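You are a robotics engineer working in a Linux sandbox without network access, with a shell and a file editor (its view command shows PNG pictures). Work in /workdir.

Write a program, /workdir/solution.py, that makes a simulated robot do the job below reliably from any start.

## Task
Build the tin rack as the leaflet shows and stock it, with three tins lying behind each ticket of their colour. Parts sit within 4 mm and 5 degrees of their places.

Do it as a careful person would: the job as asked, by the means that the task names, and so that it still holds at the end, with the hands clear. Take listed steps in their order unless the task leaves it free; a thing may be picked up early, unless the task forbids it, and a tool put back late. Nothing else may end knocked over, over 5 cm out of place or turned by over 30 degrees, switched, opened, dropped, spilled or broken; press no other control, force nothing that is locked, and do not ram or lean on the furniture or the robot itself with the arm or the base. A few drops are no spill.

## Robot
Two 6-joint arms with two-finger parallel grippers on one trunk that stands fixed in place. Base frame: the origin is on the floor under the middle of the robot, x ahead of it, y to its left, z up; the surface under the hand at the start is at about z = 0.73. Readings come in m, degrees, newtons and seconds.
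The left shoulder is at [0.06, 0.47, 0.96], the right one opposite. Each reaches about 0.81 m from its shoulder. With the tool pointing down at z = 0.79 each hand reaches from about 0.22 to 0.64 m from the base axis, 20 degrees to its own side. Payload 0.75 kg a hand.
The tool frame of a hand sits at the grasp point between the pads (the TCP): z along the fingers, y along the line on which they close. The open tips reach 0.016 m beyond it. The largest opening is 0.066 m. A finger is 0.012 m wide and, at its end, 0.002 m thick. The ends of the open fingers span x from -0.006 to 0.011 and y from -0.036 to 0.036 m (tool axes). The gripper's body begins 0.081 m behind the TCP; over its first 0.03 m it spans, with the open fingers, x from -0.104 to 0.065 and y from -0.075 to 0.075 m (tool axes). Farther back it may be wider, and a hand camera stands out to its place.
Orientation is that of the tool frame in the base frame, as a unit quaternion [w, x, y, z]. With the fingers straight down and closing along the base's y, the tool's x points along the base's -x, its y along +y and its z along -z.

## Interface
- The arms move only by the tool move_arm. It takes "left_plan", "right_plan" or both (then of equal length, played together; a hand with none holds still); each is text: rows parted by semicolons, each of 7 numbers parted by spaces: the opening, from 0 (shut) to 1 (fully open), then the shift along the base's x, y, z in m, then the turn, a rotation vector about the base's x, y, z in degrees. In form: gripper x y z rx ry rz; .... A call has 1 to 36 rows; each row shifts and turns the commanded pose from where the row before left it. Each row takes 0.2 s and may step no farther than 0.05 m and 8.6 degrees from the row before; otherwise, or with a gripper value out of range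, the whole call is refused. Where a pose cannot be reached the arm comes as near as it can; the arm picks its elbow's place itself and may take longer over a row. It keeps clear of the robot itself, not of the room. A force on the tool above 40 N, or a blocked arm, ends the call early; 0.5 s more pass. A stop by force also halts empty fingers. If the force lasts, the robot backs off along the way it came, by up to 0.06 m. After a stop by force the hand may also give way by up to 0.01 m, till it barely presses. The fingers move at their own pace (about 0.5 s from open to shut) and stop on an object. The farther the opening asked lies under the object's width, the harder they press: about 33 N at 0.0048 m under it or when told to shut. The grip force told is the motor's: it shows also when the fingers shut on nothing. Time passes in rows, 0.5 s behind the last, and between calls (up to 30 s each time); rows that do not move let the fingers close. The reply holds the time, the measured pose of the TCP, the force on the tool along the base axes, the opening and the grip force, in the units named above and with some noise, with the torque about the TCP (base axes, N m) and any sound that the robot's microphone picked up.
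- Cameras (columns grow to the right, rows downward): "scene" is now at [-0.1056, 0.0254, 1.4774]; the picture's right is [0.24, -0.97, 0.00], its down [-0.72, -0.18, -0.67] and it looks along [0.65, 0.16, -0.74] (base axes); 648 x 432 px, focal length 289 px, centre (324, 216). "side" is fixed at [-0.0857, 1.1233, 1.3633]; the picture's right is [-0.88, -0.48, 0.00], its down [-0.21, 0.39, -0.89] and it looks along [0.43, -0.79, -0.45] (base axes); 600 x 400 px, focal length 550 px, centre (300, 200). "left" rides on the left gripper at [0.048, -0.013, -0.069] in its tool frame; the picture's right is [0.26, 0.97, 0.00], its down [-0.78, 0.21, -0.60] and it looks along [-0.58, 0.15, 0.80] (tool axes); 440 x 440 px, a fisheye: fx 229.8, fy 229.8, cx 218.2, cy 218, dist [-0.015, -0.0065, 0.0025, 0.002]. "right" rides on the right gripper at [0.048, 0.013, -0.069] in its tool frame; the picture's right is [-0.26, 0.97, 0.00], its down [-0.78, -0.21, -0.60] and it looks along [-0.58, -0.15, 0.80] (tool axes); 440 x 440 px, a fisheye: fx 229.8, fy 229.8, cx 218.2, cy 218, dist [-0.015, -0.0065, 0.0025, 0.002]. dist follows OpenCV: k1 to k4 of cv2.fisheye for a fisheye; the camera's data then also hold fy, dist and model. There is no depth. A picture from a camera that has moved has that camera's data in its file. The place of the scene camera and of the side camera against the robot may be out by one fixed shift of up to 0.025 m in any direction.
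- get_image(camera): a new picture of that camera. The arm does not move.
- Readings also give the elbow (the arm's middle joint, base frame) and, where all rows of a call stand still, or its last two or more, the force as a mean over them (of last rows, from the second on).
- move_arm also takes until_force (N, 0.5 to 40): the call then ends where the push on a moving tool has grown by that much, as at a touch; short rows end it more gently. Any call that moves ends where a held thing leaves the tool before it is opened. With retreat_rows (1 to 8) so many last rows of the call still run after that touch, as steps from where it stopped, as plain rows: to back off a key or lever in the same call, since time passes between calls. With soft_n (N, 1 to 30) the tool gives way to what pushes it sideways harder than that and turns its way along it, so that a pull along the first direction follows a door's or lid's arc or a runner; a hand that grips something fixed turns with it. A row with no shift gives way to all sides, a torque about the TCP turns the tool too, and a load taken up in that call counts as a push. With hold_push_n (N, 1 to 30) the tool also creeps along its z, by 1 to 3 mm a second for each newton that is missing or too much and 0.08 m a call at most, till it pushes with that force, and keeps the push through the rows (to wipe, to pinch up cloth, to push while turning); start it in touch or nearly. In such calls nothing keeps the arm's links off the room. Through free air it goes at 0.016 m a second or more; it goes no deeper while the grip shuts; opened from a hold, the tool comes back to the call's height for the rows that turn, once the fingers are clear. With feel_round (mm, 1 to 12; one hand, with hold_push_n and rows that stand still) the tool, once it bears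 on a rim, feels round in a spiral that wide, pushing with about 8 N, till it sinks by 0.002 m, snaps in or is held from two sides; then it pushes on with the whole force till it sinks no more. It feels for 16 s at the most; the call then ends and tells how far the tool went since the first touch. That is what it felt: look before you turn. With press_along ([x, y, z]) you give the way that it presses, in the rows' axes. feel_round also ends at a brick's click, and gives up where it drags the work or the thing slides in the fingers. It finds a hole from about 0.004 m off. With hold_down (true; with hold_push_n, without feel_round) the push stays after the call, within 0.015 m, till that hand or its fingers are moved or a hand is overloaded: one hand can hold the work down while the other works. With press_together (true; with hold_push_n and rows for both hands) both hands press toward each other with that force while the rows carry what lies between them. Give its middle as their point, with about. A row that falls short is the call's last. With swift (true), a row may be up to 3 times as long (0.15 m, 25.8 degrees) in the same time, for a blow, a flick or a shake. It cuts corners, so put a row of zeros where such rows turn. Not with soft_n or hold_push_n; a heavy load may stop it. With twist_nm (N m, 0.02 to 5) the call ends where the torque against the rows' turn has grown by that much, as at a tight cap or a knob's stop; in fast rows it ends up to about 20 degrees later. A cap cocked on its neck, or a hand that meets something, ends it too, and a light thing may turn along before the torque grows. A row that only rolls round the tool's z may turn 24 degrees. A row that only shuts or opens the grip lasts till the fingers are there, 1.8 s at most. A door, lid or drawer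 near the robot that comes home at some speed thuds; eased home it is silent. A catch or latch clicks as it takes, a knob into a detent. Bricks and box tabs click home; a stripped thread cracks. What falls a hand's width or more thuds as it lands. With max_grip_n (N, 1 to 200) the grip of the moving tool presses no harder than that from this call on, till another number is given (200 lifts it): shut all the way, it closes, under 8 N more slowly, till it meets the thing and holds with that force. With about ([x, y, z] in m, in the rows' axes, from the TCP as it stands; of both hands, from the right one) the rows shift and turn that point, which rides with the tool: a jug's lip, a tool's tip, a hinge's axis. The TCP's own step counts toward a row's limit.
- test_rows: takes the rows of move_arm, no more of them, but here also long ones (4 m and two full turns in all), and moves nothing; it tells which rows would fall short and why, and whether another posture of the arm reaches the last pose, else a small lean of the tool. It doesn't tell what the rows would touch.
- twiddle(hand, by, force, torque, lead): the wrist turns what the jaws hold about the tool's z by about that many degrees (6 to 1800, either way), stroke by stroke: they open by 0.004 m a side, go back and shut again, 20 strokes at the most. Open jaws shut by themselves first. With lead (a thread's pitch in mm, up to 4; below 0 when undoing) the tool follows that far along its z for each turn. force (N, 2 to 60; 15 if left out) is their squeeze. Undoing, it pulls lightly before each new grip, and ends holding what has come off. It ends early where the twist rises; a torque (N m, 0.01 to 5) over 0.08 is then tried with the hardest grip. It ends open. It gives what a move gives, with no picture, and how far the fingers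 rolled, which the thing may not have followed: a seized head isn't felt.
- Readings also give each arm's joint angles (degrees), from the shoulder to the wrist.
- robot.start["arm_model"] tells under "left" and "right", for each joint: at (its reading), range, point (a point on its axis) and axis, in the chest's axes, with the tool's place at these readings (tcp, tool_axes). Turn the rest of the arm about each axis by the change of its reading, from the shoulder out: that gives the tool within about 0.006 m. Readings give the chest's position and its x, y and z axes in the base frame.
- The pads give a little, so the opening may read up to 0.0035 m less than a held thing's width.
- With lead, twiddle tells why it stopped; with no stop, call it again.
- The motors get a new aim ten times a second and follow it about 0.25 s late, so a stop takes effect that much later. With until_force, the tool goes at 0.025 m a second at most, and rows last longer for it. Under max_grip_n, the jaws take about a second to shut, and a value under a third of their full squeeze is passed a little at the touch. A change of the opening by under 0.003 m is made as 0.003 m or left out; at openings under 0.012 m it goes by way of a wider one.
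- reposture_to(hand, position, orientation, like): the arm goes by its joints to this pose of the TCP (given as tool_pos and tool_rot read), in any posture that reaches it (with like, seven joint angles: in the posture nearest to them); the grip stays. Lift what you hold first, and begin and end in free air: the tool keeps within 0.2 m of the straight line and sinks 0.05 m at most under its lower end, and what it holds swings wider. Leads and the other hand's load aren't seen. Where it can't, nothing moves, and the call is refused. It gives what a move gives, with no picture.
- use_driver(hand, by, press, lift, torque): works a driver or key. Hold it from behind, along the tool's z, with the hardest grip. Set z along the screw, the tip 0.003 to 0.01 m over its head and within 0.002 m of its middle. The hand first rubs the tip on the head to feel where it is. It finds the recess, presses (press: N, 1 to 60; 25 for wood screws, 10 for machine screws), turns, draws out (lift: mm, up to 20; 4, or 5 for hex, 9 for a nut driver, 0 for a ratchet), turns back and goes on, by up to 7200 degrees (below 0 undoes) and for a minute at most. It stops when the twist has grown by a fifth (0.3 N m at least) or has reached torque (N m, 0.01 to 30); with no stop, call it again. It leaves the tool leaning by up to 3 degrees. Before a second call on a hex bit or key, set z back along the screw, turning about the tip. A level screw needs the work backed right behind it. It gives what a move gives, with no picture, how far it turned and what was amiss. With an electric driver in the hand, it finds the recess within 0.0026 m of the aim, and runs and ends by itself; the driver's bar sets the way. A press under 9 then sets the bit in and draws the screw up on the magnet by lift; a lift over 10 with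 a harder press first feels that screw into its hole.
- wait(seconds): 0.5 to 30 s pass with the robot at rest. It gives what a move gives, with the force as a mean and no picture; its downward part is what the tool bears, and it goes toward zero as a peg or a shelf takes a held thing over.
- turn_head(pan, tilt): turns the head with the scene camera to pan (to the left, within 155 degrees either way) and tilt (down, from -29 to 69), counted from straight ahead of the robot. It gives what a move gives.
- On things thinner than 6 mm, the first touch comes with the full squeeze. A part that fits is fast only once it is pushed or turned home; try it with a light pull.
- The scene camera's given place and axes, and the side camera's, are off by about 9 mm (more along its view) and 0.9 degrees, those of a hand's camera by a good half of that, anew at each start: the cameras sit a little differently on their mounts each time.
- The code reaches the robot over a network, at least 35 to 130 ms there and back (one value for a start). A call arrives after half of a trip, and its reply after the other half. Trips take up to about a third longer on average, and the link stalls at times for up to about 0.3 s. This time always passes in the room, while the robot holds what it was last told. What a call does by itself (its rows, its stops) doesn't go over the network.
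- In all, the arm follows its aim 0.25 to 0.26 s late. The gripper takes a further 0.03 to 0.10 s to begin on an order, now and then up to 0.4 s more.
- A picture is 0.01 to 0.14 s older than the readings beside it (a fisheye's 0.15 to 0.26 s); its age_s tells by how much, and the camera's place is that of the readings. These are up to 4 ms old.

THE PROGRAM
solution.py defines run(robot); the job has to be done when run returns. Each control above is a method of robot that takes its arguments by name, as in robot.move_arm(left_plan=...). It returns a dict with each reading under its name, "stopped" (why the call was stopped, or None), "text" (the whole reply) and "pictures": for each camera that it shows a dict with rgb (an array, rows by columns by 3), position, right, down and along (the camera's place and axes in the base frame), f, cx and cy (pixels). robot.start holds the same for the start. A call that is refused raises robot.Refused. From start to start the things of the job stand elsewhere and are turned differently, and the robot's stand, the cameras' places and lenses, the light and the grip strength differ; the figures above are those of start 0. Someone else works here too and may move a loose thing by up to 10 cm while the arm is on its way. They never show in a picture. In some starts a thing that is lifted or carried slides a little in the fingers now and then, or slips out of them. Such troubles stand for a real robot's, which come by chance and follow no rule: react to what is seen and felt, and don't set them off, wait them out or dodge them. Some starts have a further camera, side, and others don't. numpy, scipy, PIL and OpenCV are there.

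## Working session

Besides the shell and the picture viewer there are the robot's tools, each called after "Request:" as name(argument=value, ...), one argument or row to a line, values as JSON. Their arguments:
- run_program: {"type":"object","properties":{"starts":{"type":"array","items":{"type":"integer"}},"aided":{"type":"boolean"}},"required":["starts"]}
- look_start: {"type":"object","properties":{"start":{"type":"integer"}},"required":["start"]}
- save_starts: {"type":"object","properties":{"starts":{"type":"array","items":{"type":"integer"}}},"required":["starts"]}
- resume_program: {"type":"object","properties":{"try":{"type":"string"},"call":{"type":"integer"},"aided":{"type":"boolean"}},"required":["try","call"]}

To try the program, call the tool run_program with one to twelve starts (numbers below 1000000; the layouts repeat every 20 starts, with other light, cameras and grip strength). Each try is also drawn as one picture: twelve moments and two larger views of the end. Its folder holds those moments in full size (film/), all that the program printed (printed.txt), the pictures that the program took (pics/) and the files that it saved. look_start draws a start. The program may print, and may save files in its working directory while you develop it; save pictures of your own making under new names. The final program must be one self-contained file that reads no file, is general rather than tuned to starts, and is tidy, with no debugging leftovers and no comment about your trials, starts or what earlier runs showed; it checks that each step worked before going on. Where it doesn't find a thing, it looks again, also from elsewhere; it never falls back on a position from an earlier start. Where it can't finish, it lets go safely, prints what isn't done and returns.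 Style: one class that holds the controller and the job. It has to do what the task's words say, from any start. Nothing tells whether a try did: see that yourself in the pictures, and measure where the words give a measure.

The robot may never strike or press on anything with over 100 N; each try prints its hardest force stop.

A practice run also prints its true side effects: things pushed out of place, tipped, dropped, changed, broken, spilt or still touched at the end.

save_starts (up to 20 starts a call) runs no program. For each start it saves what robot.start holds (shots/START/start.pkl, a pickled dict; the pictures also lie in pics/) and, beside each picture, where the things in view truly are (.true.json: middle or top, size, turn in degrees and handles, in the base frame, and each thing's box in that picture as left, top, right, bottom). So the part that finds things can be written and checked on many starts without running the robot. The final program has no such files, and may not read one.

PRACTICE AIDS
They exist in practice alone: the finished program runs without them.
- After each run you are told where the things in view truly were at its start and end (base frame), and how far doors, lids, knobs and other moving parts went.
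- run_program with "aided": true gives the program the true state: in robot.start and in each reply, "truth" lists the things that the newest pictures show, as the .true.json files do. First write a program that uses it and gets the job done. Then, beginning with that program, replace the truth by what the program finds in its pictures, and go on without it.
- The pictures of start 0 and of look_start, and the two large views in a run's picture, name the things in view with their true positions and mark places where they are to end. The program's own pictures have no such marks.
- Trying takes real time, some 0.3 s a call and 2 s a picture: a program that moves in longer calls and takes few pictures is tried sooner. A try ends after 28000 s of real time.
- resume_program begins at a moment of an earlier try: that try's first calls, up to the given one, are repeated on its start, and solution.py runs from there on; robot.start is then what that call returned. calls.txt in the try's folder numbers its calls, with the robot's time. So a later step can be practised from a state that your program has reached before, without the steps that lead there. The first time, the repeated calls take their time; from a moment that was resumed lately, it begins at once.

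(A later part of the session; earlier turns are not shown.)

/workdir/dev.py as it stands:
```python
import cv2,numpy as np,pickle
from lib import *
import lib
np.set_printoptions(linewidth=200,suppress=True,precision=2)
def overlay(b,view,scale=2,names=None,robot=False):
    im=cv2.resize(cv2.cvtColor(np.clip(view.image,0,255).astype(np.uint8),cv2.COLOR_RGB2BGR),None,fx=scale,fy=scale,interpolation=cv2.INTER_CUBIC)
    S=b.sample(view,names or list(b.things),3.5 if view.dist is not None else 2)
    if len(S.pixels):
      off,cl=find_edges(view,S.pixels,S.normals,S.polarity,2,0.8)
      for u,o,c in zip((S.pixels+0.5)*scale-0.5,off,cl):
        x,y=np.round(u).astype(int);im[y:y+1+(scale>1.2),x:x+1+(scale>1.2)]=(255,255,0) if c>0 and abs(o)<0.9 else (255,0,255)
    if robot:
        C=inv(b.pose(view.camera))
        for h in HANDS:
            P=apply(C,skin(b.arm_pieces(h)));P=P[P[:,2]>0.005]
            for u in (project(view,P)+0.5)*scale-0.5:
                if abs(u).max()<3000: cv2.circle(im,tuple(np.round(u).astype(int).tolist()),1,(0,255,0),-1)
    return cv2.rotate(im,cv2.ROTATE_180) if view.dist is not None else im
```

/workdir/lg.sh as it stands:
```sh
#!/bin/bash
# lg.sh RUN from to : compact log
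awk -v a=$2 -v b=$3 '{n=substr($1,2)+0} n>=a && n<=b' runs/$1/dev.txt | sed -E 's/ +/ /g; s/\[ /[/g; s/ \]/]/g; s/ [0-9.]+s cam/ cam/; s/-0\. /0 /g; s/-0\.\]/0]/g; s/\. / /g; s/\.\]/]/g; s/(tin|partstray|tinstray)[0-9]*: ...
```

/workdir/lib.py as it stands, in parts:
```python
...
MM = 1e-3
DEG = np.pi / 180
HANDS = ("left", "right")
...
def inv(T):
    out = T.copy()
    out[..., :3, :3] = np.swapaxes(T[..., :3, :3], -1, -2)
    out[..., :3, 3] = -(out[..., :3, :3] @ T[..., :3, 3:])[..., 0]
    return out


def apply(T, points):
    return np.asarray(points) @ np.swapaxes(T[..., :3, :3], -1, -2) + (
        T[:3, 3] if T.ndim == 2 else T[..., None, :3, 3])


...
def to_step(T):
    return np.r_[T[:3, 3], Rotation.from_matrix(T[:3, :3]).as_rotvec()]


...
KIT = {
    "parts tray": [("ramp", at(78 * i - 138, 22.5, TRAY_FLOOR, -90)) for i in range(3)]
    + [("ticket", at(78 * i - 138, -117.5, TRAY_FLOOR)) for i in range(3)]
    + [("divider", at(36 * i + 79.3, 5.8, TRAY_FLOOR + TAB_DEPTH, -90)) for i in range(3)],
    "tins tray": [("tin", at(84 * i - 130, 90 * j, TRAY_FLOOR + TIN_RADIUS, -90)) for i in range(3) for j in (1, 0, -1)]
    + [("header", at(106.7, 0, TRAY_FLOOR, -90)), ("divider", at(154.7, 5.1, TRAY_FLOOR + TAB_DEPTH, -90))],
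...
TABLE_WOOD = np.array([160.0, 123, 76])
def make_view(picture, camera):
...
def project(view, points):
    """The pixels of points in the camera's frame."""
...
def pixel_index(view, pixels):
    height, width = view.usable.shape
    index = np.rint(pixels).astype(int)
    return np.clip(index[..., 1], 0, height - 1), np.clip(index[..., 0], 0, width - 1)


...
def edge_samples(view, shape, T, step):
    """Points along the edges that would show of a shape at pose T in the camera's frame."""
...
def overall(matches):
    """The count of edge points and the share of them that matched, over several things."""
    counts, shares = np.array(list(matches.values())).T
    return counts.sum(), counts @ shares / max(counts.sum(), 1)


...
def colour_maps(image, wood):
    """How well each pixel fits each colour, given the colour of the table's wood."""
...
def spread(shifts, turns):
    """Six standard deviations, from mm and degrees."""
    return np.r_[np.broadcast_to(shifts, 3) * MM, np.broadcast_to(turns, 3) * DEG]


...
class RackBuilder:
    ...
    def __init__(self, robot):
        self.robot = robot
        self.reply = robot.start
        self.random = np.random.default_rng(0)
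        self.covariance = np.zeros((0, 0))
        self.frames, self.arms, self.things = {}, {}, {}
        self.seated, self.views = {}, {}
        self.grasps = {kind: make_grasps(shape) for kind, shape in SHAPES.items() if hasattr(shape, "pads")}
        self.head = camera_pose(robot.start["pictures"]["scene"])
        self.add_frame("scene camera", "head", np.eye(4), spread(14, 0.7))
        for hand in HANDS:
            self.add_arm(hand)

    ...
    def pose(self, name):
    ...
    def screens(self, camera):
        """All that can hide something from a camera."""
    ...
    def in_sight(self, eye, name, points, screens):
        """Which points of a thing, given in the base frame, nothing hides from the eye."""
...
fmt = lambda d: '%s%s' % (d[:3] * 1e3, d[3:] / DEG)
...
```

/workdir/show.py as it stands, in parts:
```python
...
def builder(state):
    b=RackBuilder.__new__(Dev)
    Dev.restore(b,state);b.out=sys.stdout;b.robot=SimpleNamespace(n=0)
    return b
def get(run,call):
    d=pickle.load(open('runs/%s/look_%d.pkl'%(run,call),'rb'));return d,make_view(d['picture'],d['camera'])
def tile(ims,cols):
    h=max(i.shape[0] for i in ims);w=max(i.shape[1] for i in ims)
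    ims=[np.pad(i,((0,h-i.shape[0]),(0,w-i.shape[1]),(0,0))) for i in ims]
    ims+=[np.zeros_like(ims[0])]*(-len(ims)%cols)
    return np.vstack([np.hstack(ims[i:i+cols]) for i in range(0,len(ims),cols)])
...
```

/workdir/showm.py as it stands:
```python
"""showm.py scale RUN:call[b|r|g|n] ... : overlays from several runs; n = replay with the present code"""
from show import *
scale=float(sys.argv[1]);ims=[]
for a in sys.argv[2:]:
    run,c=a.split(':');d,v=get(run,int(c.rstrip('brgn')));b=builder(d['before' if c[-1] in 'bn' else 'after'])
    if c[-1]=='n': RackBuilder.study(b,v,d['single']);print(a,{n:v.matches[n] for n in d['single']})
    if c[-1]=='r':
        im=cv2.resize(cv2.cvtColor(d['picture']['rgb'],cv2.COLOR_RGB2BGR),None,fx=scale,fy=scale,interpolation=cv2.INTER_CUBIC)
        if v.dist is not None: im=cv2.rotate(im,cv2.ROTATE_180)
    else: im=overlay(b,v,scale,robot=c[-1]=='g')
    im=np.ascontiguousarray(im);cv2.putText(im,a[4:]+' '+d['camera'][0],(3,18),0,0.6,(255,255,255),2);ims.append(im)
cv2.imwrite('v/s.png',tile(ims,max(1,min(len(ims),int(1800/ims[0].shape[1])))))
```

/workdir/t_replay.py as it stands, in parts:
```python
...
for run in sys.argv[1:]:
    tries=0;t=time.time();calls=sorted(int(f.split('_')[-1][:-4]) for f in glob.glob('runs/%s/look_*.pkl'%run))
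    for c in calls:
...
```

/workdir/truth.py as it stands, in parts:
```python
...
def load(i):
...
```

View /workdir/runs/011_start35/film.png

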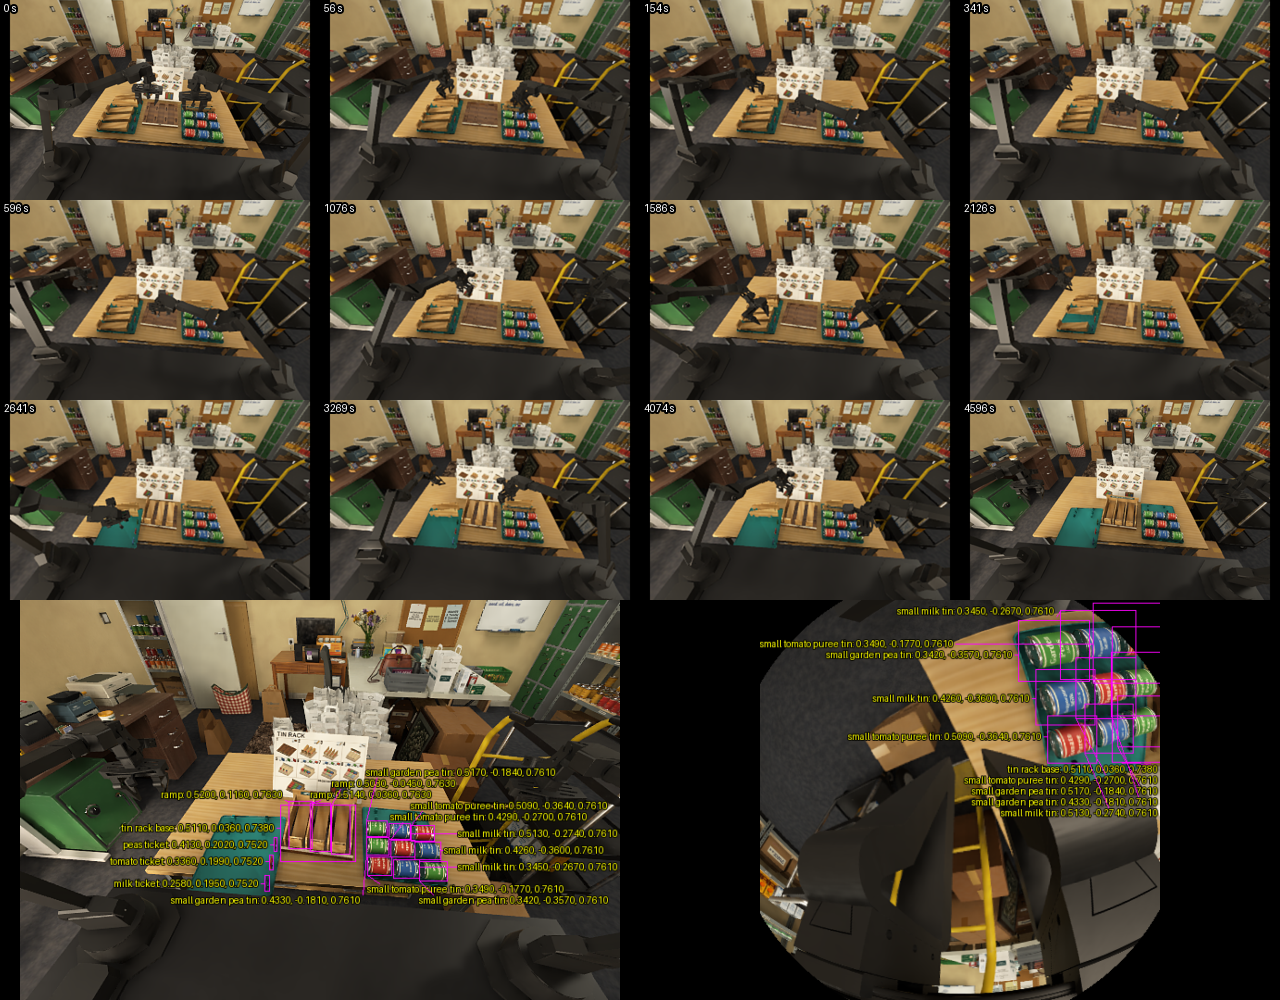

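```bash
cd /workdir && python showm.py 1.36 011_start35:3b 011_start35:3 011_start35:5b 011_start35:5 && ./lg.sh 011_start35 262 314 250 | grep -v "best fit"
```

```text
[262 2474] look left cam [0 -0.4 -0.5][-0.2 0 0] base:41/0.78 ramp4:75/0.97 
[263 2476] l move [355 343 767] err [-1.1 -0.7 -0.7] [0.1 0.2 -0.1] F [-3.2 0.6 3] gap 62.4 
[264 2478] took gap 49.4 force 27 u26.6 y0.0 z23.1 p30.0
[265 2479] l touch [355 342 797] err [-1.2 0.1 -0.2] [0.1 0.2 -0.1] F [5.2 -2.5 -8.4] gap 49.4 
[266 2479] look left cam [0 0 0][0 0 0] ramp4:57/0.75 ramp 4[-0.1 0.2 0.3][0.1 0.1 -0.1] 
[266 2479] PLACE left ramp 4 u26.7 y-0.1 z22.9 p30.1
[267 2484] r move [360 -520 1020] err [-0.4 -0.1 0.7] [-0.1 -0.4 0] F [6.3 -0.8 1.4] gap 65.5 
[268 2492] l move [531 32 811] err [-1.4 -0.8 2.3] [-0.1 0 0.3] F [-10.4 10 1] gap 49.4 off [-1.7 -1 44.6][-0.1 0.1 0.3]
[269 2492] look left cam [0.3 0.4 -0.4][0.1 0 -0.1] ramp4:59/0.90 ramp 4[1.1 0 -4.3][-0.1 -2 -0.1] off [-0.3 -0.6 39.8][-0.1 -1.9 0.1]
[270 2497] r move [458 -105 870] err [0.8 -0.1 -0.9] [0 0 0.2] F [-4.5 -4.2 2.2] gap 65.5 
[271 2499] l move [533 33 793] err [0.1 0 1.1] [-0.2 -0.2 0.1] F [-5.1 5.2 0.5] gap 49.4 off [0.2 -0.2 23][-0.2 -0.2 0.1]
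[272 2499] look right cam [-0.3 -0.1 -0.6][0 0.1 0] base:184/0.94 ramp4:133/0.71 ramp 4[0.5 0 -1.4][0.1 -0.8 0] off [0.7 -0.2 21.5][-0.1 -1.1 0.2]
[273 2499] look left cam [-0.2 0 -0.5][0.1 -0.1 0] base:25/0.92 ramp4:59/0.98 ramp 4[-0.1 0 0.7][0.2 0.4 0.1] off [0.6 -0.1 21.8][0.2 -0.8 0.4]
[274 2502] l touch [533 34 779] err [1.7 -1.2 3.5] [-0.6 -0.3 -0.2] F [5.5 -6.3 0.5] gap 49.4 off [-0.5 0.8 8.7][-0.1 0.2 -0.2]
[275 2504] l touch [534 32 772] err [2.9 -2.8 7.7] [-0.5 -1 -0.2] F [5.8 -7.5 6.4] gap 49.4 off [1.2 -0.5 0.6][0.1 -0.4 -0.2]
[276 2505] l touch [534 33 772] err [-0.1 0.1 0.2] [0.1 0 0] F [2.5 -2.3 -1.1] gap 49.4 
[278 2508] l move [522 32 822] err [0.1 -1.1 -1.9] [0.1 0 0] F [8.7 -10.1 -4] gap 59.5 
[279 2508] look right cam [-0.1 -0.1 0][0 0 0] base:173/0.94 ramp4:110/0.90 ramp 4[-0.5 0.7 -0.3][0.5 0.4 0] off [0.7 0.2 0.2][0.6 0.1 -0.2]
[280 2508] look left cam [-0.1 0 0.3][-0.1 0 0] base:66/0.94 ramp4:76/0.93 ramp 4[-0.1 -0.4 0.4][0 0.2 0.3] off [0.5 -0.2 0.7][0.6 0.3 0.1]
[280 2508] DONE ramp 4 [0.5 -0.2 0.7][0.6 0.3 0.1] 39s
[280 2508] MARK bring divider 8 to y=121
[280 2508] TAKE left divider 8 u15.0 y0.0 z51.6 p0.0 roll 0
[281 2515] l move [608 330 861] err [1.5 -0.5 0.6] [-0.2 -0.2 0.2] F [-5.9 2.3 1.1] gap 21.6 
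[282 2515] look left cam [-0.2 0 -0.2][0 -0.2 0] divider8:58/0.91 divider 8[0 -0.1 -0.1][-0.2 0 0] 
[283 2518] l move [609 335 807] err [-0.3 -0.1 1.2] [0 0.1 0.1] F [0.8 -0.3 2.4] gap 21.6 
[284 2518] took gap 5.2 force 26 u14.8 y0.0 z52.2 p-0.1
[285 2520] l touch [610 335 853] err [0.4 0 2.5] [0 0 0] F [-0.8 0.6 -4] gap 4.9 
[286 2520] look left cam [0 0 -0.1][0 0 0] divider8:71/0.92 divider 8[0.6 0.1 0.4][0 0 0.1] 
[286 2520] PLACE left divider 8 u14.2 y-0.1 z51.8 p-0.1
[287 2526] l move [535 155 850] err [0.4 0.3 2] [-0.1 0.1 0.2] F [0.9 -0.4 2.1] gap 5.2 off [0.4 0 42.3][-0.2 0 0.2]
[288 2526] look left cam [-0.4 0.6 0.3][0 0.1 -0.1] base:117/0.78 ticket6:32/0.00 divider8:70/0.93 divider 8[-1.6 0.1 0.3][0.1 1.6 -0.1] off [-1.8 0.7 42.8][-0.2 1.7 0]
[289 2532] r move [373 82 976] err [0.1 -0.3 -0.9] [-0.1 -0.1 0] F [-3.3 -7.8 -1] gap 65.5 
[290 2534] l move [536 155 829] err [1.4 -0.1 1.6] [0 -0.1 0.2] F [1.2 -1.2 1.7] gap 4.9 off [1.5 -0.2 21.6][0 -0.1 0.2]
[291 2534] look right cam [-0.1 0.4 0.6][0.1 0.1 -0.2] base:228/0.89 divider8:64/0.83 divider 8[4.8 0 0.1][0 -0.5 0.1] off [6.4 -0.4 21.6][-0.1 -0.6 0.3]
[292 2534] look left cam [-0.1 -0.1 -0.1][0 0 0] base:84/0.77 ticket6:37/0.22 divider8:71/0.97 divider 8[0 0 0.1][-0.1 0.1 0] off [6.3 -0.3 21.6][-0.1 -0.6 0.3]
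[293 2537] l touch [529 155 812] err [1.1 -1.2 1.2] [-0.4 -0.2 -0.1] F [2.4 -1.5 2.5] gap 4.9 off [-1.7 0.2 4.3][0 0.5 -0.1]
[294 2539] l touch [530 155 807] err [1.9 -1.7 6.9] [-0.3 -0.5 0.1] F [-3 2.2 9.4] gap 4.9 off [-0.6 0 -0.2][0.2 0.2 0.1]
[295 2540] l touch [530 155 807] err [-0.1 0.1 0.2] [0 0.1 0.1] F [0.6 0.3 -1] gap 4.9 
[297 2543] l move [529 155 863] err [-0.7 0.8 0.4] [0 -0.1 -0.2] F [-1.1 0.3 -3.6] gap 15.1 
[298 2543] look right cam [0 0.1 0][0 0 0] base:214/0.90 divider8:79/0.89 divider 8[0.1 0.2 0][-0.1 0.2 -0.1] off [-0.5 0.1 -0.2][0.1 0.4 0]
[299 2543] look left cam [-0.1 0.1 0.2][0 0 0] base:106/0.81 ticket6:30/0.03 divider8:45/1.00 divider 8[0.1 0 -0.2][-0.2 0 0] off [-0.5 0.1 -0.3][-0.1 0.4 0]
[299 2543] DONE divider 8 [-0.5 0.1 -0.3][-0.1 0.4 0] 35s
[299 2543] MARK search parts tray
[300 2547] l move [504 343 928] err [-0.1 -2.3 -0.5] [-0.2 0 -0.2] F [8.2 -3.1 -0.6] gap 65.8 
[301 2547] look left cam [0.1 0 -0.1][0.1 0 0.1] base:57/0.68 
[302 2557] l move [467 274 910] err [-0.3 0.9 -0.6] [0.1 0.1 0.1] F [0.6 0.6 2.9] gap 65.8 
[303 2557] look left cam [0 -0.1 0.2][-0.1 0 0] 
[304 2567] l move [538 353 928] err [-0.1 0.1 -0.2] [-0.2 0.1 -0.1] F [-6.3 0.2 0.4] gap 65.8 
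[305 2567] look left cam [0 0.4 -0.2][0.1 0 0] base:48/0.71 
[306 2576] l move [502 281 909] err [-0.5 1.3 -1.1] [0.1 0.1 0.2] F [1.6 0.5 2.8] gap 65.8 
[307 2576] look left cam [0 0 0][0 0 0] 
[308 2587] r move [361 -518 1021] err [1.6 2.3 1.4] [-0.1 -0.1 0.3] F [6 -0.8 1.1] gap 65.5 
[309 2591] l move [322 361 928] err [0.2 0.6 -0.5] [0.2 0.2 0.1] F [5.8 -3.2 0.2] gap 65.8 
[310 2591] look left cam [0 0 0.1][0 -0.1 0.1] 
[311 2601] l move [301 284 889] err [0.5 1.6 -0.2] [0.1 0.1 0.1] F [-0.6 3.3 0.8] gap 65.8 
[312 2601] look left cam [-0.5 0.3 -0.3][0.1 0.1 -0.2] base:39/0.92 
[312 2601] FOUND parts tray moved [-160.6 -2.3 -0.3][0 0 1.8] at [385.2 318.2 729.9][0 0 2.9]
[312 2601] MARK bring divider 10 to y=-121
[312 2601] TAKE right divider 10 u-5.0 y0.0 z47.7 p15.0f roll 0
[313 2609] r move [348 -545 845] err [-0.1 1.1 0.3] [0 -0.3 0] F [1.3 -0.2 2.9] gap 22.1 
[314 2609] look right cam [0 0 0][0 0 0] divider10:54/0.22 
[314 2609] MISSED gap 22.1 force 0 
[314 2609] MARK search divider 10
```

View /workdir/v/s.png

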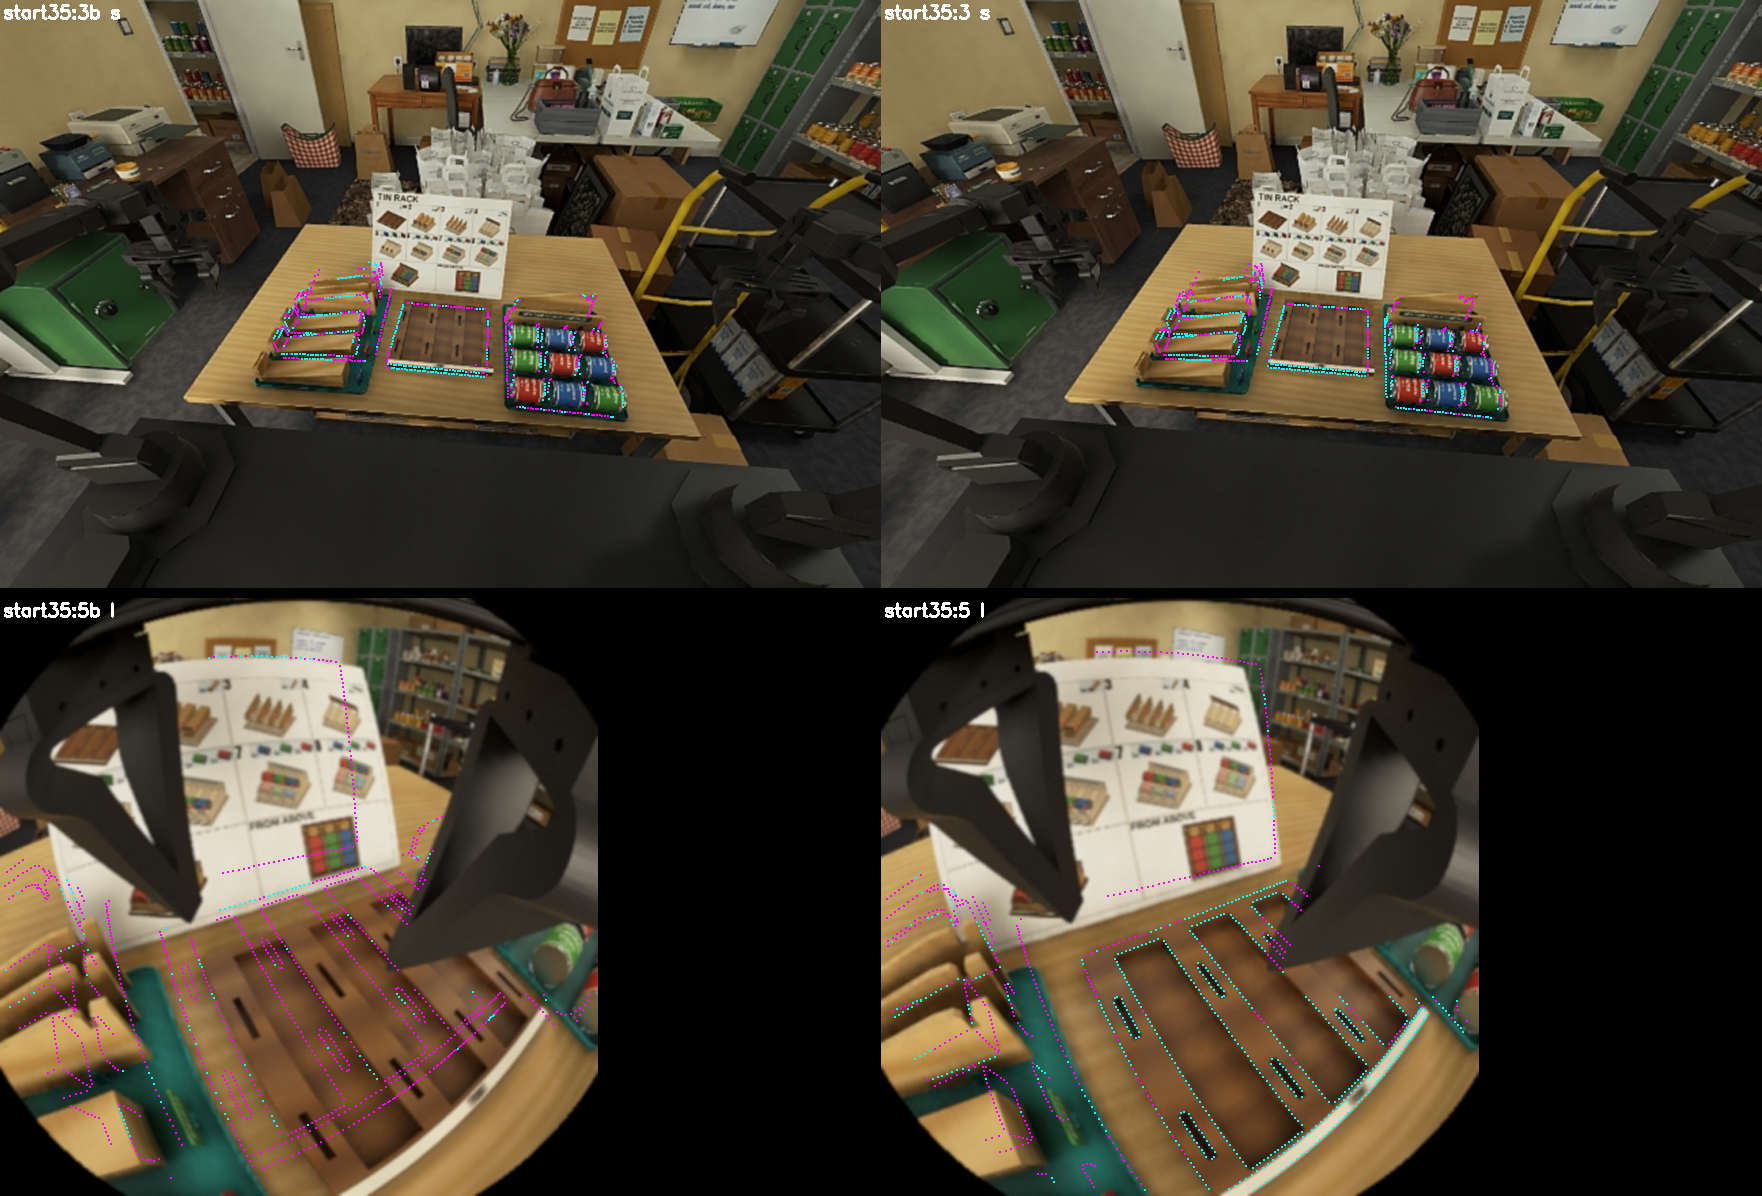

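```bash
cd /workdir && cat t_scene.py truth.py; ls shots | tr '\n' ' '; cat > a_tr.py <<'EOF'
"""a_tr.py RUN name: jumps of a thing's estimate in looks"""
from show import *
run,name=sys.argv[1],sys.argv[2].replace('_',' ')
calls=sorted(int(f.split('_')[-1][:-4]) for f in glob.glob('runs/%s/look_*.pkl'%run))
for c in calls:
    d=pickle.load(open('runs/%s/look_%d.pkl'%(run,c),'rb'))
    a,b=d['before']['frames'][name],d['after']['frames'][name]
    e=to_step(inv(a.local)@b.local)
    if abs(e[:3]).max()>1.5e-3 and c>23:
        P=d['before']['covariance'][a.index,a.index]
        print(c,d['camera'],lib.fmt(e),'sd',lib.fmt(np.sqrt(np.diag(P))),'->',(b.local[:2,3]*1e3).round(1),{k.replace(' ',''):(v[0],round(v[1],2)) for k,v in d['matches'].items() if v[0] and (k==name or d['after']['frames'][k].parent==name)})
EOF
python a_tr.py 011_start4 tins_tray | cut -c1-250; python a_tr.py 011_start36 tins_tray | cut -c1-250
```

```text
from dev import *
from truth import load
from tools import sheet
import time
ims=[]
for i in range(20):
    s,T=load(i)
    class Rb:
        start=s
        def get_image(camera): return s
        def turn_head(**k): raise SystemExit('head')
    b=RackBuilder(Rb);t=time.time();sc=[];f=b.find_on_table
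    b.find_on_table=lambda v,n:(lambda r:(sc.append(round(float(r[1]),2)),r)[1])(f(v,n))
    st=b.study;V=[];b.study=lambda v:(V.append(v),st(v))
    try: b.find_kit()
    except SystemExit: print(i,'head',sc);continue
    B=[t_ for t_ in T if 'base' in t_['name']][0];r=min([t for t in T if t['name']=='ramp'],key=lambda t:t['centre'][0]);c=np.mean([t['centre'] for t in T if t['name'].endswith(' tin')],0)
    tins=[n for n in b.things if n.startswith('tin ')];m=V[0].matches
    print(i,sc,'%.1fs'%(time.time()-t),((b.pose('base')[:2,3]-B['centre'][:2])*1e3).round(),'%.1f'%(to_step(b.pose('base'))[5]/DEG-B['yaw']-90),((b.pose('ramp 2')[:2,3]-r['centre'][:2])*1e3).round(),((b.pose(tins[4])[:2,3]-c[:2])*1e3).round(),''.join(b.colour(n)[0] for n in b.things if b.things[n].kind in('tin','ticket')),'%.2f %.2f %.2f'%(m['base'][1],m['ramp 3'][1],m[tins[4]][1]),b.pose('leaflet')[:2,3]-B['centre'][:2])
    if i in(0,6,13,16):
        u=project(V[0],apply(inv(b.pose('scene camera')),[B['centre']]))[0].astype(int)*2;ims.append(overlay(b,V[0],2,robot=True)[max(u[1]-330,0):u[1]+200,max(u[0]-420,0):u[0]+420])
sheet(ims,2,'v/a.png')
import json,pickle
def load(i):
    s=pickle.load(open(f'shots/{i}/start.pkl','rb'))
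    T={}
    for c in ['scene','left','right','side']:
        try:
            for t in json.load(open(f'shots/{i}/pics/000_{c}.true.json'))['things']:
                T[(t['name'],tuple(t['centre']))]=t
        except Exception as e: pass
    return s,[T[k] for k in sorted(T)]
0 1 10 11 12 13 14 15 16 17 18 19 2 3 4 5 6 7 8 9 447 right camera [ 8.89 -1.39  0.  ][-0.    0.    0.04] sd [0.83 0.56 0.14][0.03 0.03 0.12] -> [ 476.3 -255.4] {'tinstray': (15, np.float64(1.0))}
460 right camera [-8.92  2.29  0.01][ 0.    0.   -0.04] sd [0.82 1.89 0.14][0.03 0.03 0.4 ] -> [ 467.5 -253.5] {'tinstray': (61, np.float64(0.95)), 'tin13': (156, np.float64(0.72))}
218 right camera [9.68 1.58 0.  ][-0.   -0.   -0.51] sd [0.56 0.55 0.15][0.03 0.03 0.11] -> [ 501.3 -211.6] {'tinstray': (16, np.float64(0.62))}
219 left camera [-8.32 -0.51  0.  ][-0.   -0.    0.67] sd [1.67 1.64 0.15][0.03 0.03 0.84] -> [ 492.9 -212. ] {'tinstray': (1, np.float64(0.0)), 'tin12': (15, np.float64(0.53)), 'tin15': (11, np.float64(0.55)), 'tin16': (1, np.float64(1.0)), 'tin18':
226 right camera [8.96 3.52 0.  ][-0.   -0.   -0.66] sd [1.04 0.95 0.15][0.03 0.03 0.4 ] -> [ 501.9 -208.5] {'tinstray': (15, np.float64(1.0))}
239 right camera [-10.04  -4.41   0.  ][ 0.   -0.    0.46] sd [1.01 0.88 0.15][0.03 0.03 0.35] -> [ 492.1 -213.2] {'tinstray': (52, np.float64(0.5)), 'tin12': (43, np.float64(0.77)), 'tin13': (19, np.float64(0.89)), 'tin14': (11, np.float64(0.82)), '
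324 left camera [-0.    1.89 -0.  ][-0.    0.    0.35] sd [0.72 0.71 0.15][0.03 0.03 0.15] -> [ 491.5 -211.2] {'tinstray': (21, np.float64(0.62)), 'tin15': (6, np.float64(0.83))}
377 right camera [-2.55  0.89  0.  ][-0.    0.    0.85] sd [0.61 0.57 0.15][0.03 0.03 0.14] -> [ 488.9 -212.2] {'tinstray': (22, np.float64(0.55)), 'tin18': (18, np.float64(0.83))}
378 left camera [ 2.56 -0.5   0.  ][-0.   -0.    0.06] sd [3.46 0.91 0.15][0.03 0.03 0.47] -> [ 491.5 -212.7] {'tinstray': (16, np.float64(0.81)), 'tin15': (5, np.float64(0.8)), 'tin18': (9, np.float64(0.78)), 'tin19': (8, np.float64(1.0))}
485 right camera [ 9.58 -1.9   0.  ][ 0.   -0.   -0.04] sd [0.63 0.58 0.14][0.03 0.03 0.2 ] -> [ 501.3 -213.5] {'tinstray': (25, np.float64(1.0))}
507 left camera [1.75 2.35 0.  ][ 0.   -0.    0.05] sd [0.57 0.43 0.14][0.03 0.03 0.1 ] -> [ 502.7 -211.1] {'tinstray': (41, np.float64(1.0))}
```

```bash
cd /workdir && cat > a_jump.py <<'EOF'
"""a_jump.py RUN...: jumps of estimates that are large against their sd"""
from show import *
for run in sys.argv[1:]:
  calls=sorted(int(f.split('_')[-1][:-4]) for f in glob.glob('runs/%s/look_*.pkl'%run));print('==',run)
  for c in calls:
    d=pickle.load(open('runs/%s/look_%d.pkl'%(run,c),'rb'))
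    if c<24: continue
    F=d['after']['frames']
    for name in ('base','parts tray','tins tray',*d['single']):
        a,b=d['before']['frames'][name],F[name]
        e=to_step(inv(a.local)@b.local);P=d['before']['covariance'][a.index,a.index];sd=np.sqrt(np.diag(P))
        if (abs(e)/(sd+spread(.3,.1))).max()>2.5 and (abs(e[:3]).max()>3e-3 or abs(e[3:]).max()>3*DEG):
            m={k:v for k,v in d['matches'].items() if k==name or F[k].parent==name}
            print(c,d['camera'][0],name,'held' if a.parent in HANDS else '',lib.fmt(e),'%d %.2f'%overall(m) if m else '')
EOF
python a_jump.py 011_start{0,3,4,6,10,27,22,36,11,12,13} | sed -E 's/ +/ /g'
```

```text
== 011_start0
240 l ticket 7 [-6.09 -7.55 -0. ][-0.49 0.1 -0.18] 29 0.93
290 r tins tray [12.89 -9.32 -0. ][-0. -0. 4.29] 18 0.94
300 r tins tray [-5.4 1. -0.02][ 0. -0. -4.39] 426 0.80
302 r base [ 0.94 -4.34 -0. ][ 0. -0. -0.64] 14 0.57
509 l tins tray [11.1 3.69 0. ][-0. -0. -0.45] 42 0.79
519 l parts tray [ 0.94 -4.25 0. ][-0. -0. -0.26] 41 0.68
== 011_start3
204 r tins tray [10.67 -0.74 0. ][ 0. -0. 0.9] 41 0.63
205 l tins tray [-9.48 1.64 0. ][-0. -0. -0.73] 48 0.58
263 l ticket 6 [-0.67 -6.94 0.22][-0. 0.08 0.06] 27 0.89
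475 l tins tray [9.8 0.45 0. ][-0. -0. 0.15] 39 0.74
== 011_start4
368 l parts tray [ 0.01 -3.66 0. ][ 0. -0. 0.05] 18 0.56
447 r tins tray [ 8.89 -1.39 0. ][-0. 0. 0.04] 15 1.00
460 r tins tray [-8.92 2.29 0.01][ 0. 0. -0.04] 217 0.79
== 011_start6
354 r parts tray [-0.16 -3.32 -0. ][ 0. 0. -0.01] 49 0.51
391 l tins tray [3.46 1.33 0. ][-0. -0. 0.64] 56 0.57
== 011_start10
222 l ticket 7 held [-2.92 -0.09 -1.91][-0.13 4.48 -0.04] 28 0.71
345 r tins tray [ 1.28 -3.45 0.01][ 0. 0. -0.28] 94 0.62
== 011_start27
104 l ramp 4 held [-0.06 -2.16 -0.96][-4.56 -0.16 -0.15] 131 0.91
146 l base [ 2.82 -3.95 0. ][-0. 0. 1.47] 69 0.72
146 l parts tray [12.66 -2.04 -0.01][ 0. -0. 0.67] 105 0.75
== 011_start22
86 l ramp 4 held [-2.3 -2.16 0.05][-4.65 0.11 0.06] 131 0.93
210 l tins tray [-0.35 -4.63 0. ][0. 0. 0.65] 55 0.55
234 r tins tray [1.24 4.84 0.01][-0. -0. -0.31] 228 0.79
273 l parts tray [-0.04 5.8 -0. ][ 0. -0. -0.37] 32 0.50
== 011_start36
215 l header 21 held [-9.16 -1.24 -4.92][-0.4 4.69 -0.66] 56 0.61
218 r tins tray [9.68 1.58 0. ][-0. -0. -0.51] 16 0.62
219 l tins tray [-8.32 -0.51 0. ][-0. -0. 0.67] 37 0.59
226 r tins tray [8.96 3.52 0. ][-0. -0. -0.66] 15 1.00
239 r tins tray [-10.04 -4.41 0. ][ 0. -0. 0.46] 184 0.70
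317 l base [-5.15 0.9 -0.02][-0. 0. -0.67] 22 0.68
485 r tins tray [ 9.58 -1.9 0. ][ 0. -0. -0.04] 25 1.00
495 r tin 19 [-0.66 -9.67 -0.04][0. 0.01 0.27] 118 0.91
== 011_start11
192 l tins tray [-10.27 -7.81 -0. ][-0. -0. -4.33] 49 0.57
218 r tins tray [ 9.48 7.83 -0. ][-0. -0. 4.14] 197 0.62
245 l ticket 7 [-3.13 -7. 0.13][-0.34 0.04 -0.19] 24 0.88
493 r tin 19 held [5.07 0.06 0.57][-0.1 0.93 -0.08] 259 0.91
== 011_start12
336 r tins tray [-1.74 3.2 0. ][ 0. 0. -0.44] 28 0.96
343 l tin 16 held [ 3.31 0.02 -0.54][-0.12 0.82 -0.03] 222 0.89
460 l tins tray [ 0.65 -5.28 0. ][-0. -0. -0.27] 35 0.57
480 r tins tray [ 9.62 -1.68 0. ][ 0. 0. -0.41] 34 0.76
== 011_start13
78 l ramp 4 held [-0.7 -2.17 0.22][-4.6 0.04 -0.31] 131 0.94
211 l tins tray [ 9.19 -1.67 0. ][-0. -0. 0.09] 15 0.73
212 r parts tray [ 2.92 -3.4 -0. ][ 0. 0. -0.52] 25 0.80
234 r tins tray [-7.86 0.11 0. ][-0. 0. -0.28] 178 0.93
258 l ticket 7 [ 3.57 -0.18 0. ][-0.01 -0. -0.01] 26 0.85
381 r parts tray [-0.05 -4.93 0. ][-0. -0. 0.02] 24 0.88
403 l tins tray [10.99 3.44 0. ][-0. -0. 0.27] 37 1.00
414 r tins tray [-12.05 -0.54 0.01][-0. -0. 0.5] 274 0.75
438 l tins tray [ 8.61 -5.19 0. ][-0. -0. -0.09] 16 1.00
449 r tins tray [4.76 3.3 0. ][-0. -0. -0.57] 16 0.56
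452 r tins tray [-11.03 -1.69 0.01][ 0. -0. 1.09] 261 0.87
640 l tins tray [9.8 0.42 0. ][-0. -0. -0.21] 39 0.90
642 l parts tray [ 2.49 3.97 -0. ][ 0. -0. -0.12] 56 0.62
```

```bash
cd /workdir && cat > a_ortho.py <<'EOF'
"""a_ortho.py thing z scale RUN:call ... : the picture laid on a plane of a thing (x up, y left)"""
from show import *
name=sys.argv[1].replace('_',' ');z=float(sys.argv[2]);k=float(sys.argv[3]);ims=[]
for a in sys.argv[4:]:
    run,c=a.split(':');d,v=get(run,int(c));b=builder(d['after'])
    xs=np.arange(205,-205,-1/k);ys=np.arange(170,-170,-1/k);X,Y=np.meshgrid(xs,ys,indexing='ij')
    P=apply(inv(b.pose(v.camera))@b.pose(name),np.stack([X,Y,0*X+z],-1).reshape(-1,3)*MM)
    u=project(v,P).reshape(*X.shape,2).astype(np.float32)
    im=cv2.cvtColor(cv2.remap(d['picture']['rgb'],u[...,0],u[...,1],cv2.INTER_CUBIC),cv2.COLOR_RGB2BGR)
    for e in b.things[name].shape.edges:
        if abs(e[2]*1e3-z)<.1:
            for s in np.linspace(0,1,25):
                p=(e[:3]+s*(e[3:6]-e[:3]))*1e3;cv2.circle(im,(int((170-p[1])*k),int((205-p[0])*k)),1,(255,0,255),-1)
    cv2.putText(im,a[4:],(3,18),0,0.6,(255,255,255),2);ims.append(im)
cv2.imwrite('v/s.png',tile(ims,3))
EOF
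python a_ortho.py tins_tray 9 1.75 011_start10:318 011_start10:320 011_start4:464 011_start36:495 011_start10:335 011_start4:473
```

```text
(no output)
```

View /workdir/v/s.png

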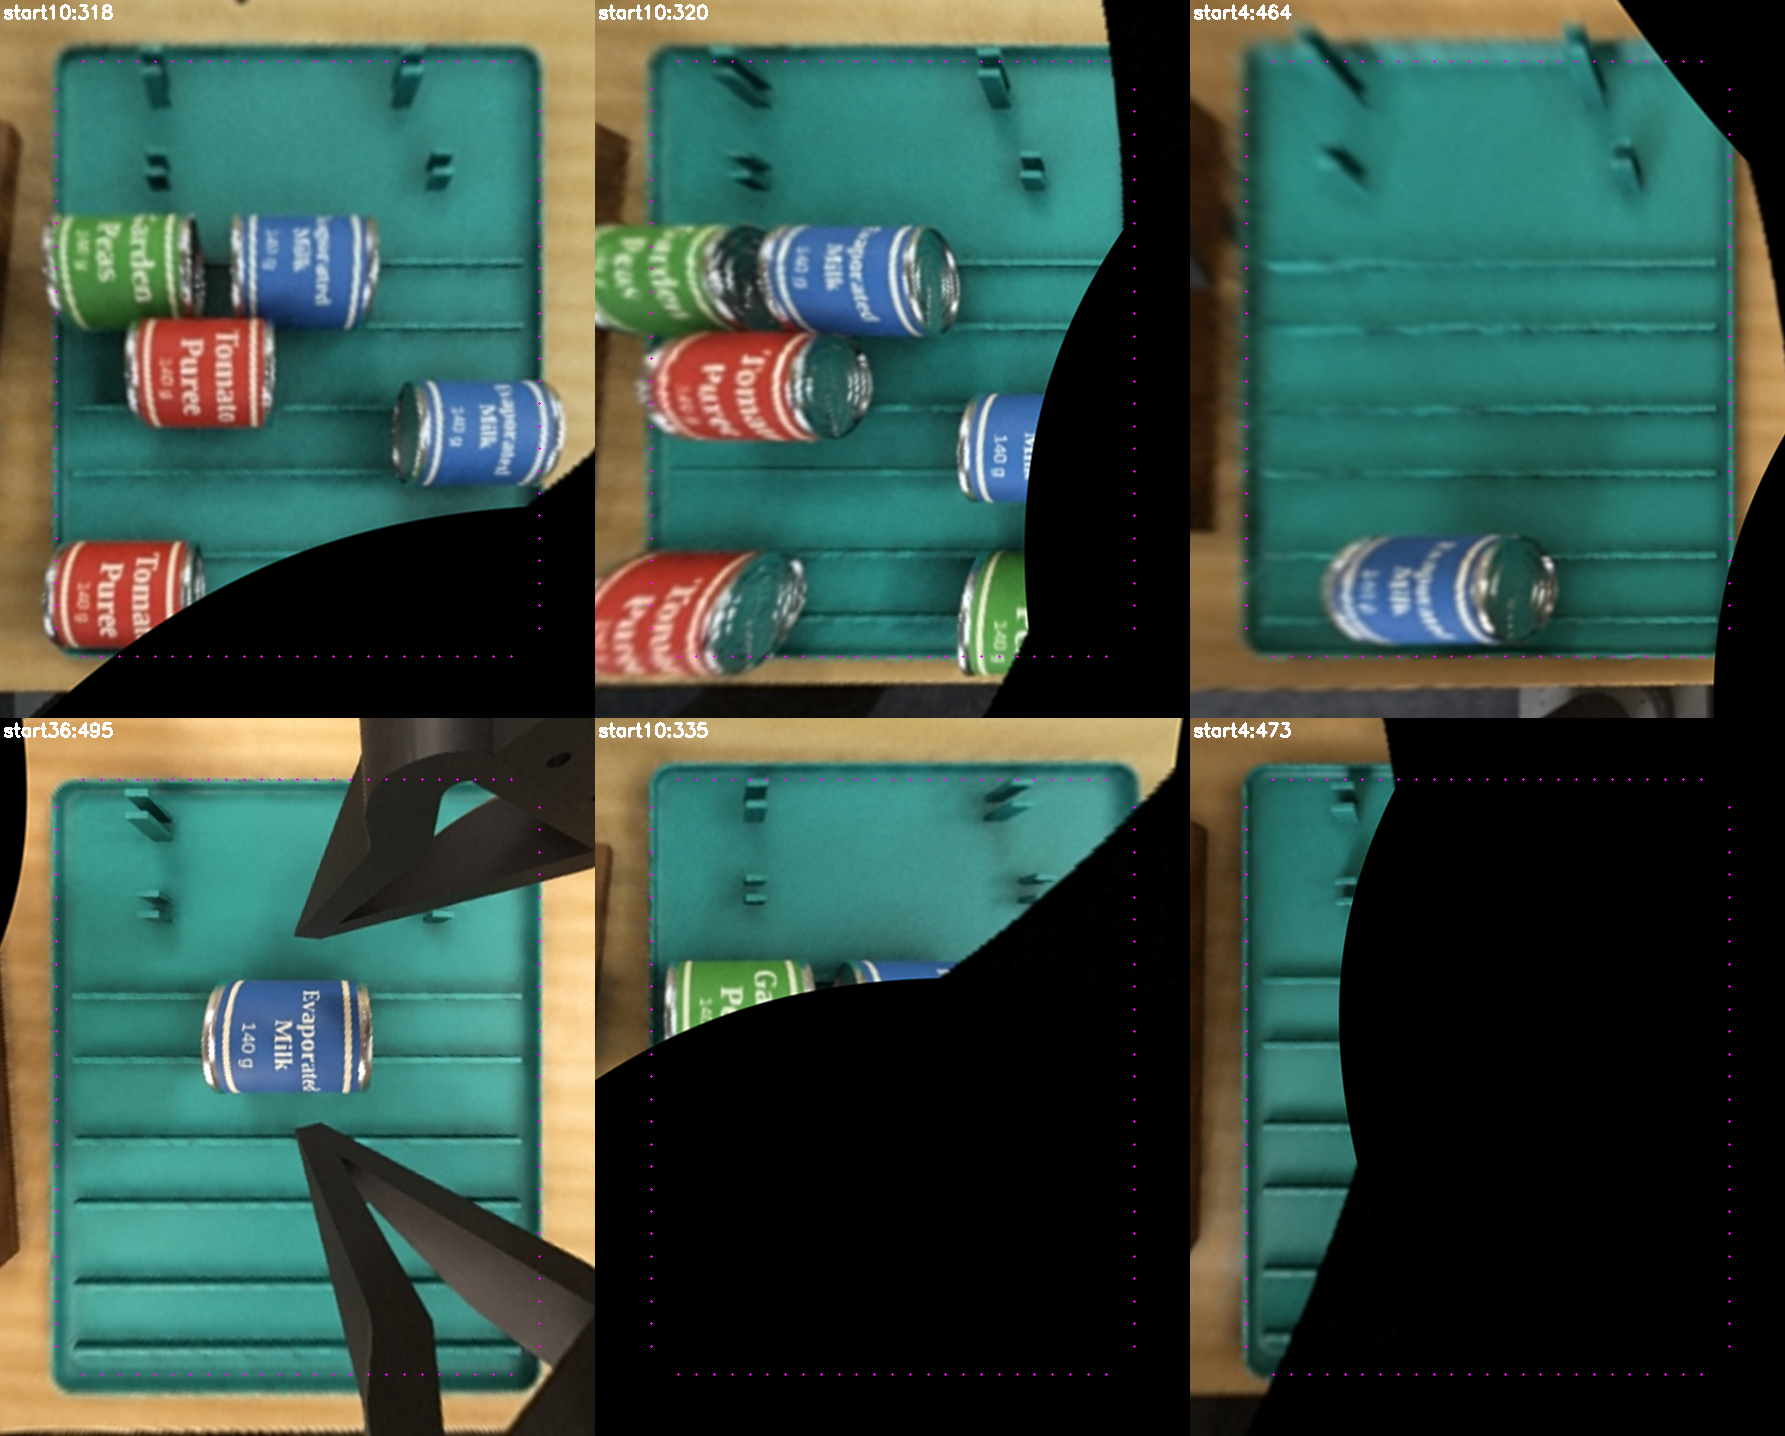

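```bash
cd /workdir && cat > a_rim.py <<'EOF'
"""residuals of the trays' outline, in mm outward, against the poses of the things on them"""
from show import *
import collections
R=collections.defaultdict(list)
for run in sys.argv[1:]:
  calls=sorted(int(f.split('_')[-1][:-4]) for f in glob.glob('runs/%s/look_*.pkl'%run))
  for c in calls[3:]:
    d=pickle.load(open('runs/%s/look_%d.pkl'%(run,c),'rb'));F=d['after']['frames']
    for name in KIT:
        m={k:v for k,v in d['matches'].items() if F[k].parent==name}
        if not m or overall(m)[0]<120 or overall(m)[1]<.7 or d['camera'][0]=='s': continue
        v=make_view(d['picture'],d['camera']);b=builder(d['after']);C=b.pose(v.camera);T=b.pose(name);sh=b.things[name].shape
        # the tray's pose by its things
        S=b.screens(v.camera);teal=colour_maps(v.image,TABLE_WOOD)['teal']
        pts,nor,pol,grp=edge_samples(v,sh,inv(C)@T,5);k=b.in_sight(C[:3,3],name,apply(T,pts),S)
        for p,g in zip(pts[k],grp[k]):
            out=[(0,-1,0),(1,0,0),(0,1,0),(-1,0,0)][g%4];o=np.arange(-12,14,.25)
            u=project(v,apply(inv(C)@T,p+np.outer(o,out)*MM))
            if np.linalg.norm(u[0]-u[-1])<22 or not v.usable[pixel_index(v,u)].all(): continue
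            im=cv2.remap(v.image,u[None,:,0].astype(np.float32),u[None,:,1].astype(np.float32),cv2.INTER_LINEAR)[0]
            t=im[:,0]-0.5*(im[:,1]+im[:,2])
            if t[0]<-15 and t[-1]>25:
                gr=np.linalg.norm(np.gradient(im,axis=0),axis=1)*(np.gradient(t)>0);R[name,g].append(o[gr.argmax()])
for k in sorted(R): print(k,len(R[k]),np.percentile(R[k],[20,50,80]))
EOF
python a_rim.py 011_start{0,3,6,22,11,12,10} 010_start{1,8,9}
```

```text
('parts tray', np.int64(0)) 350 [-3.25 -2.75 -0.75]
('parts tray', np.int64(1)) 67 [-4.5  -3.75 -1.75]
('parts tray', np.int64(2)) 28 [-1.25 -0.38  0.15]
('parts tray', np.int64(3)) 40 [0.5  1.   1.75]
('parts tray', np.int64(4)) 18 [-1.75 -1.5  -1.  ]
('tins tray', np.int64(0)) 227 [1.5 2.5 3.2]
('tins tray', np.int64(1)) 712 [ 7.75  9.5  10.25]
('tins tray', np.int64(2)) 649 [-0.25  0.25  1.75]
('tins tray', np.int64(3)) 803 [-4.5  -0.5   0.25]
('tins tray', np.int64(4)) 73 [1.85 3.25 4.  ]
('tins tray', np.int64(5)) 14 [11.15 12.   12.25]
('tins tray', np.int64(6)) 1162 [1. 2. 3.]
('tins tray', np.int64(7)) 124 [-0.5  -0.25  1.25]
```

```bash
cd /workdir && cat > a_kit.py <<'EOF'
from show import *
import collections
R=collections.defaultdict(list)
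for run in sys.argv[1:]:
  calls=sorted(int(f.split('_')[-1][:-4]) for f in glob.glob('runs/%s/look_*.pkl'%run));last={}
  for c in calls:
    F=pickle.load(open('runs/%s/look_%d.pkl'%(run,c),'rb'))['after']['frames']
    for n,f in F.items():
        if f.parent in KIT: last[n]=f.local
  for n,T in last.items(): R[n].append(to_step(T))
for n,v in R.items(): print(n,lib.fmt(np.median(v,0)),'sd',lib.fmt(np.std(v,0)))
EOF
python a_kit.py 011_start{0,3,6,22,11,12,10,13,36} 010_start{1,8,9} | sed -E 's/ +/ /g'
```

```text
ramp 2 [-137.41 22.27 4.06][ 0.01 0.04 -90.04] sd [0.12 0.15 0.09][0.07 0.06 0.05]
ramp 3 [-59.72 22.17 3.99][ 0.1 -0.08 -90.01] sd [0.13 0.16 0.06][0.06 0.06 0.04]
ramp 4 [18.36 22.09 4.11][ 0.15 -0.07 -90.04] sd [0.22 0.25 0.07][0.05 0.08 0.07]
ticket 5 [-137.38 -117.83 3.74][ 0.05 -0. -0.03] sd [0.48 0.57 0.52][1.14 0.26 0.2 ]
ticket 6 [ -59.36 -117.86 3.86][ 0.01 -0.01 -0.04] sd [0.1 0.15 0.11][0.04 0.02 0.11]
ticket 7 [ 18.6 -117.88 3.83][-0.04 -0.02 0.01] sd [0.98 0.15 0.11][0.04 0.02 0.07]
divider 8 [79.46 5.5 14.04][ 0. -0.04 -90.06] sd [0.16 0.14 0.06][0.12 0.07 0.04]
divider 9 [115.54 5.57 14.05][ 0.04 -0.02 -90.05] sd [0.42 0.32 0.07][0.09 0.12 0.08]
divider 10 [151.9 5.87 13.94][ 0.16 -0.1 -90.05] sd [0.59 0.47 0.1 ][0.08 0.07 0.17]
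tin 12 [-130.07 89.56 31.09][ 0. 0.01 -90.05] sd [0.12 0.17 0.09][0.67 0.79 0.07]
tin 13 [-129.98 -0.4 30.95][ -0. 0. -89.99] sd [0.12 0.16 0.09][0.04 0.04 0.05]
tin 14 [-129.97 -90.42 30.87][ -0.01 -0.01 -90. ] sd [0.53 0.75 0.77][0.74 0.71 0.52]
tin 15 [-46.07 89.55 31.06][ 0.03 0.02 -89.99] sd [0.11 0.13 0.08][0.05 0.05 0.08]
tin 16 [-46.11 -0.42 30.97][ 0.02 0. -90.01] sd [0.08 0.1 0.06][0.04 0.05 0.05]
tin 17 [-46.16 -90.39 30.91][ -0.04 -0.04 -90.02] sd [0.1 0.14 0.1 ][0.03 0.03 0.08]
tin 18 [37.67 89.45 30.99][ 0.05 0.07 -90.01] sd [0.12 0.16 0.11][0.03 0.05 0.05]
tin 19 [37.68 -0.43 30.84][ -0. 0.01 -89.99] sd [2.66 0.48 0.56][0.19 0.24 0.08]
tin 20 [ 37.76 -90.53 30.8 ][ -0.02 -0.03 -90.02] sd [0.22 0.3 0.15][0.03 0.04 0.12]
header 21 [106.52 -0.37 4.5 ][ -0.09 0.2 -90.06] sd [0.08 0.27 0.07][0.04 0.07 0.06]
divider 22 [154.82 4.41 14.13][ 0.05 0.13 -90.01] sd [0.07 0.17 0.11][0.07 0.08 0.04]
```

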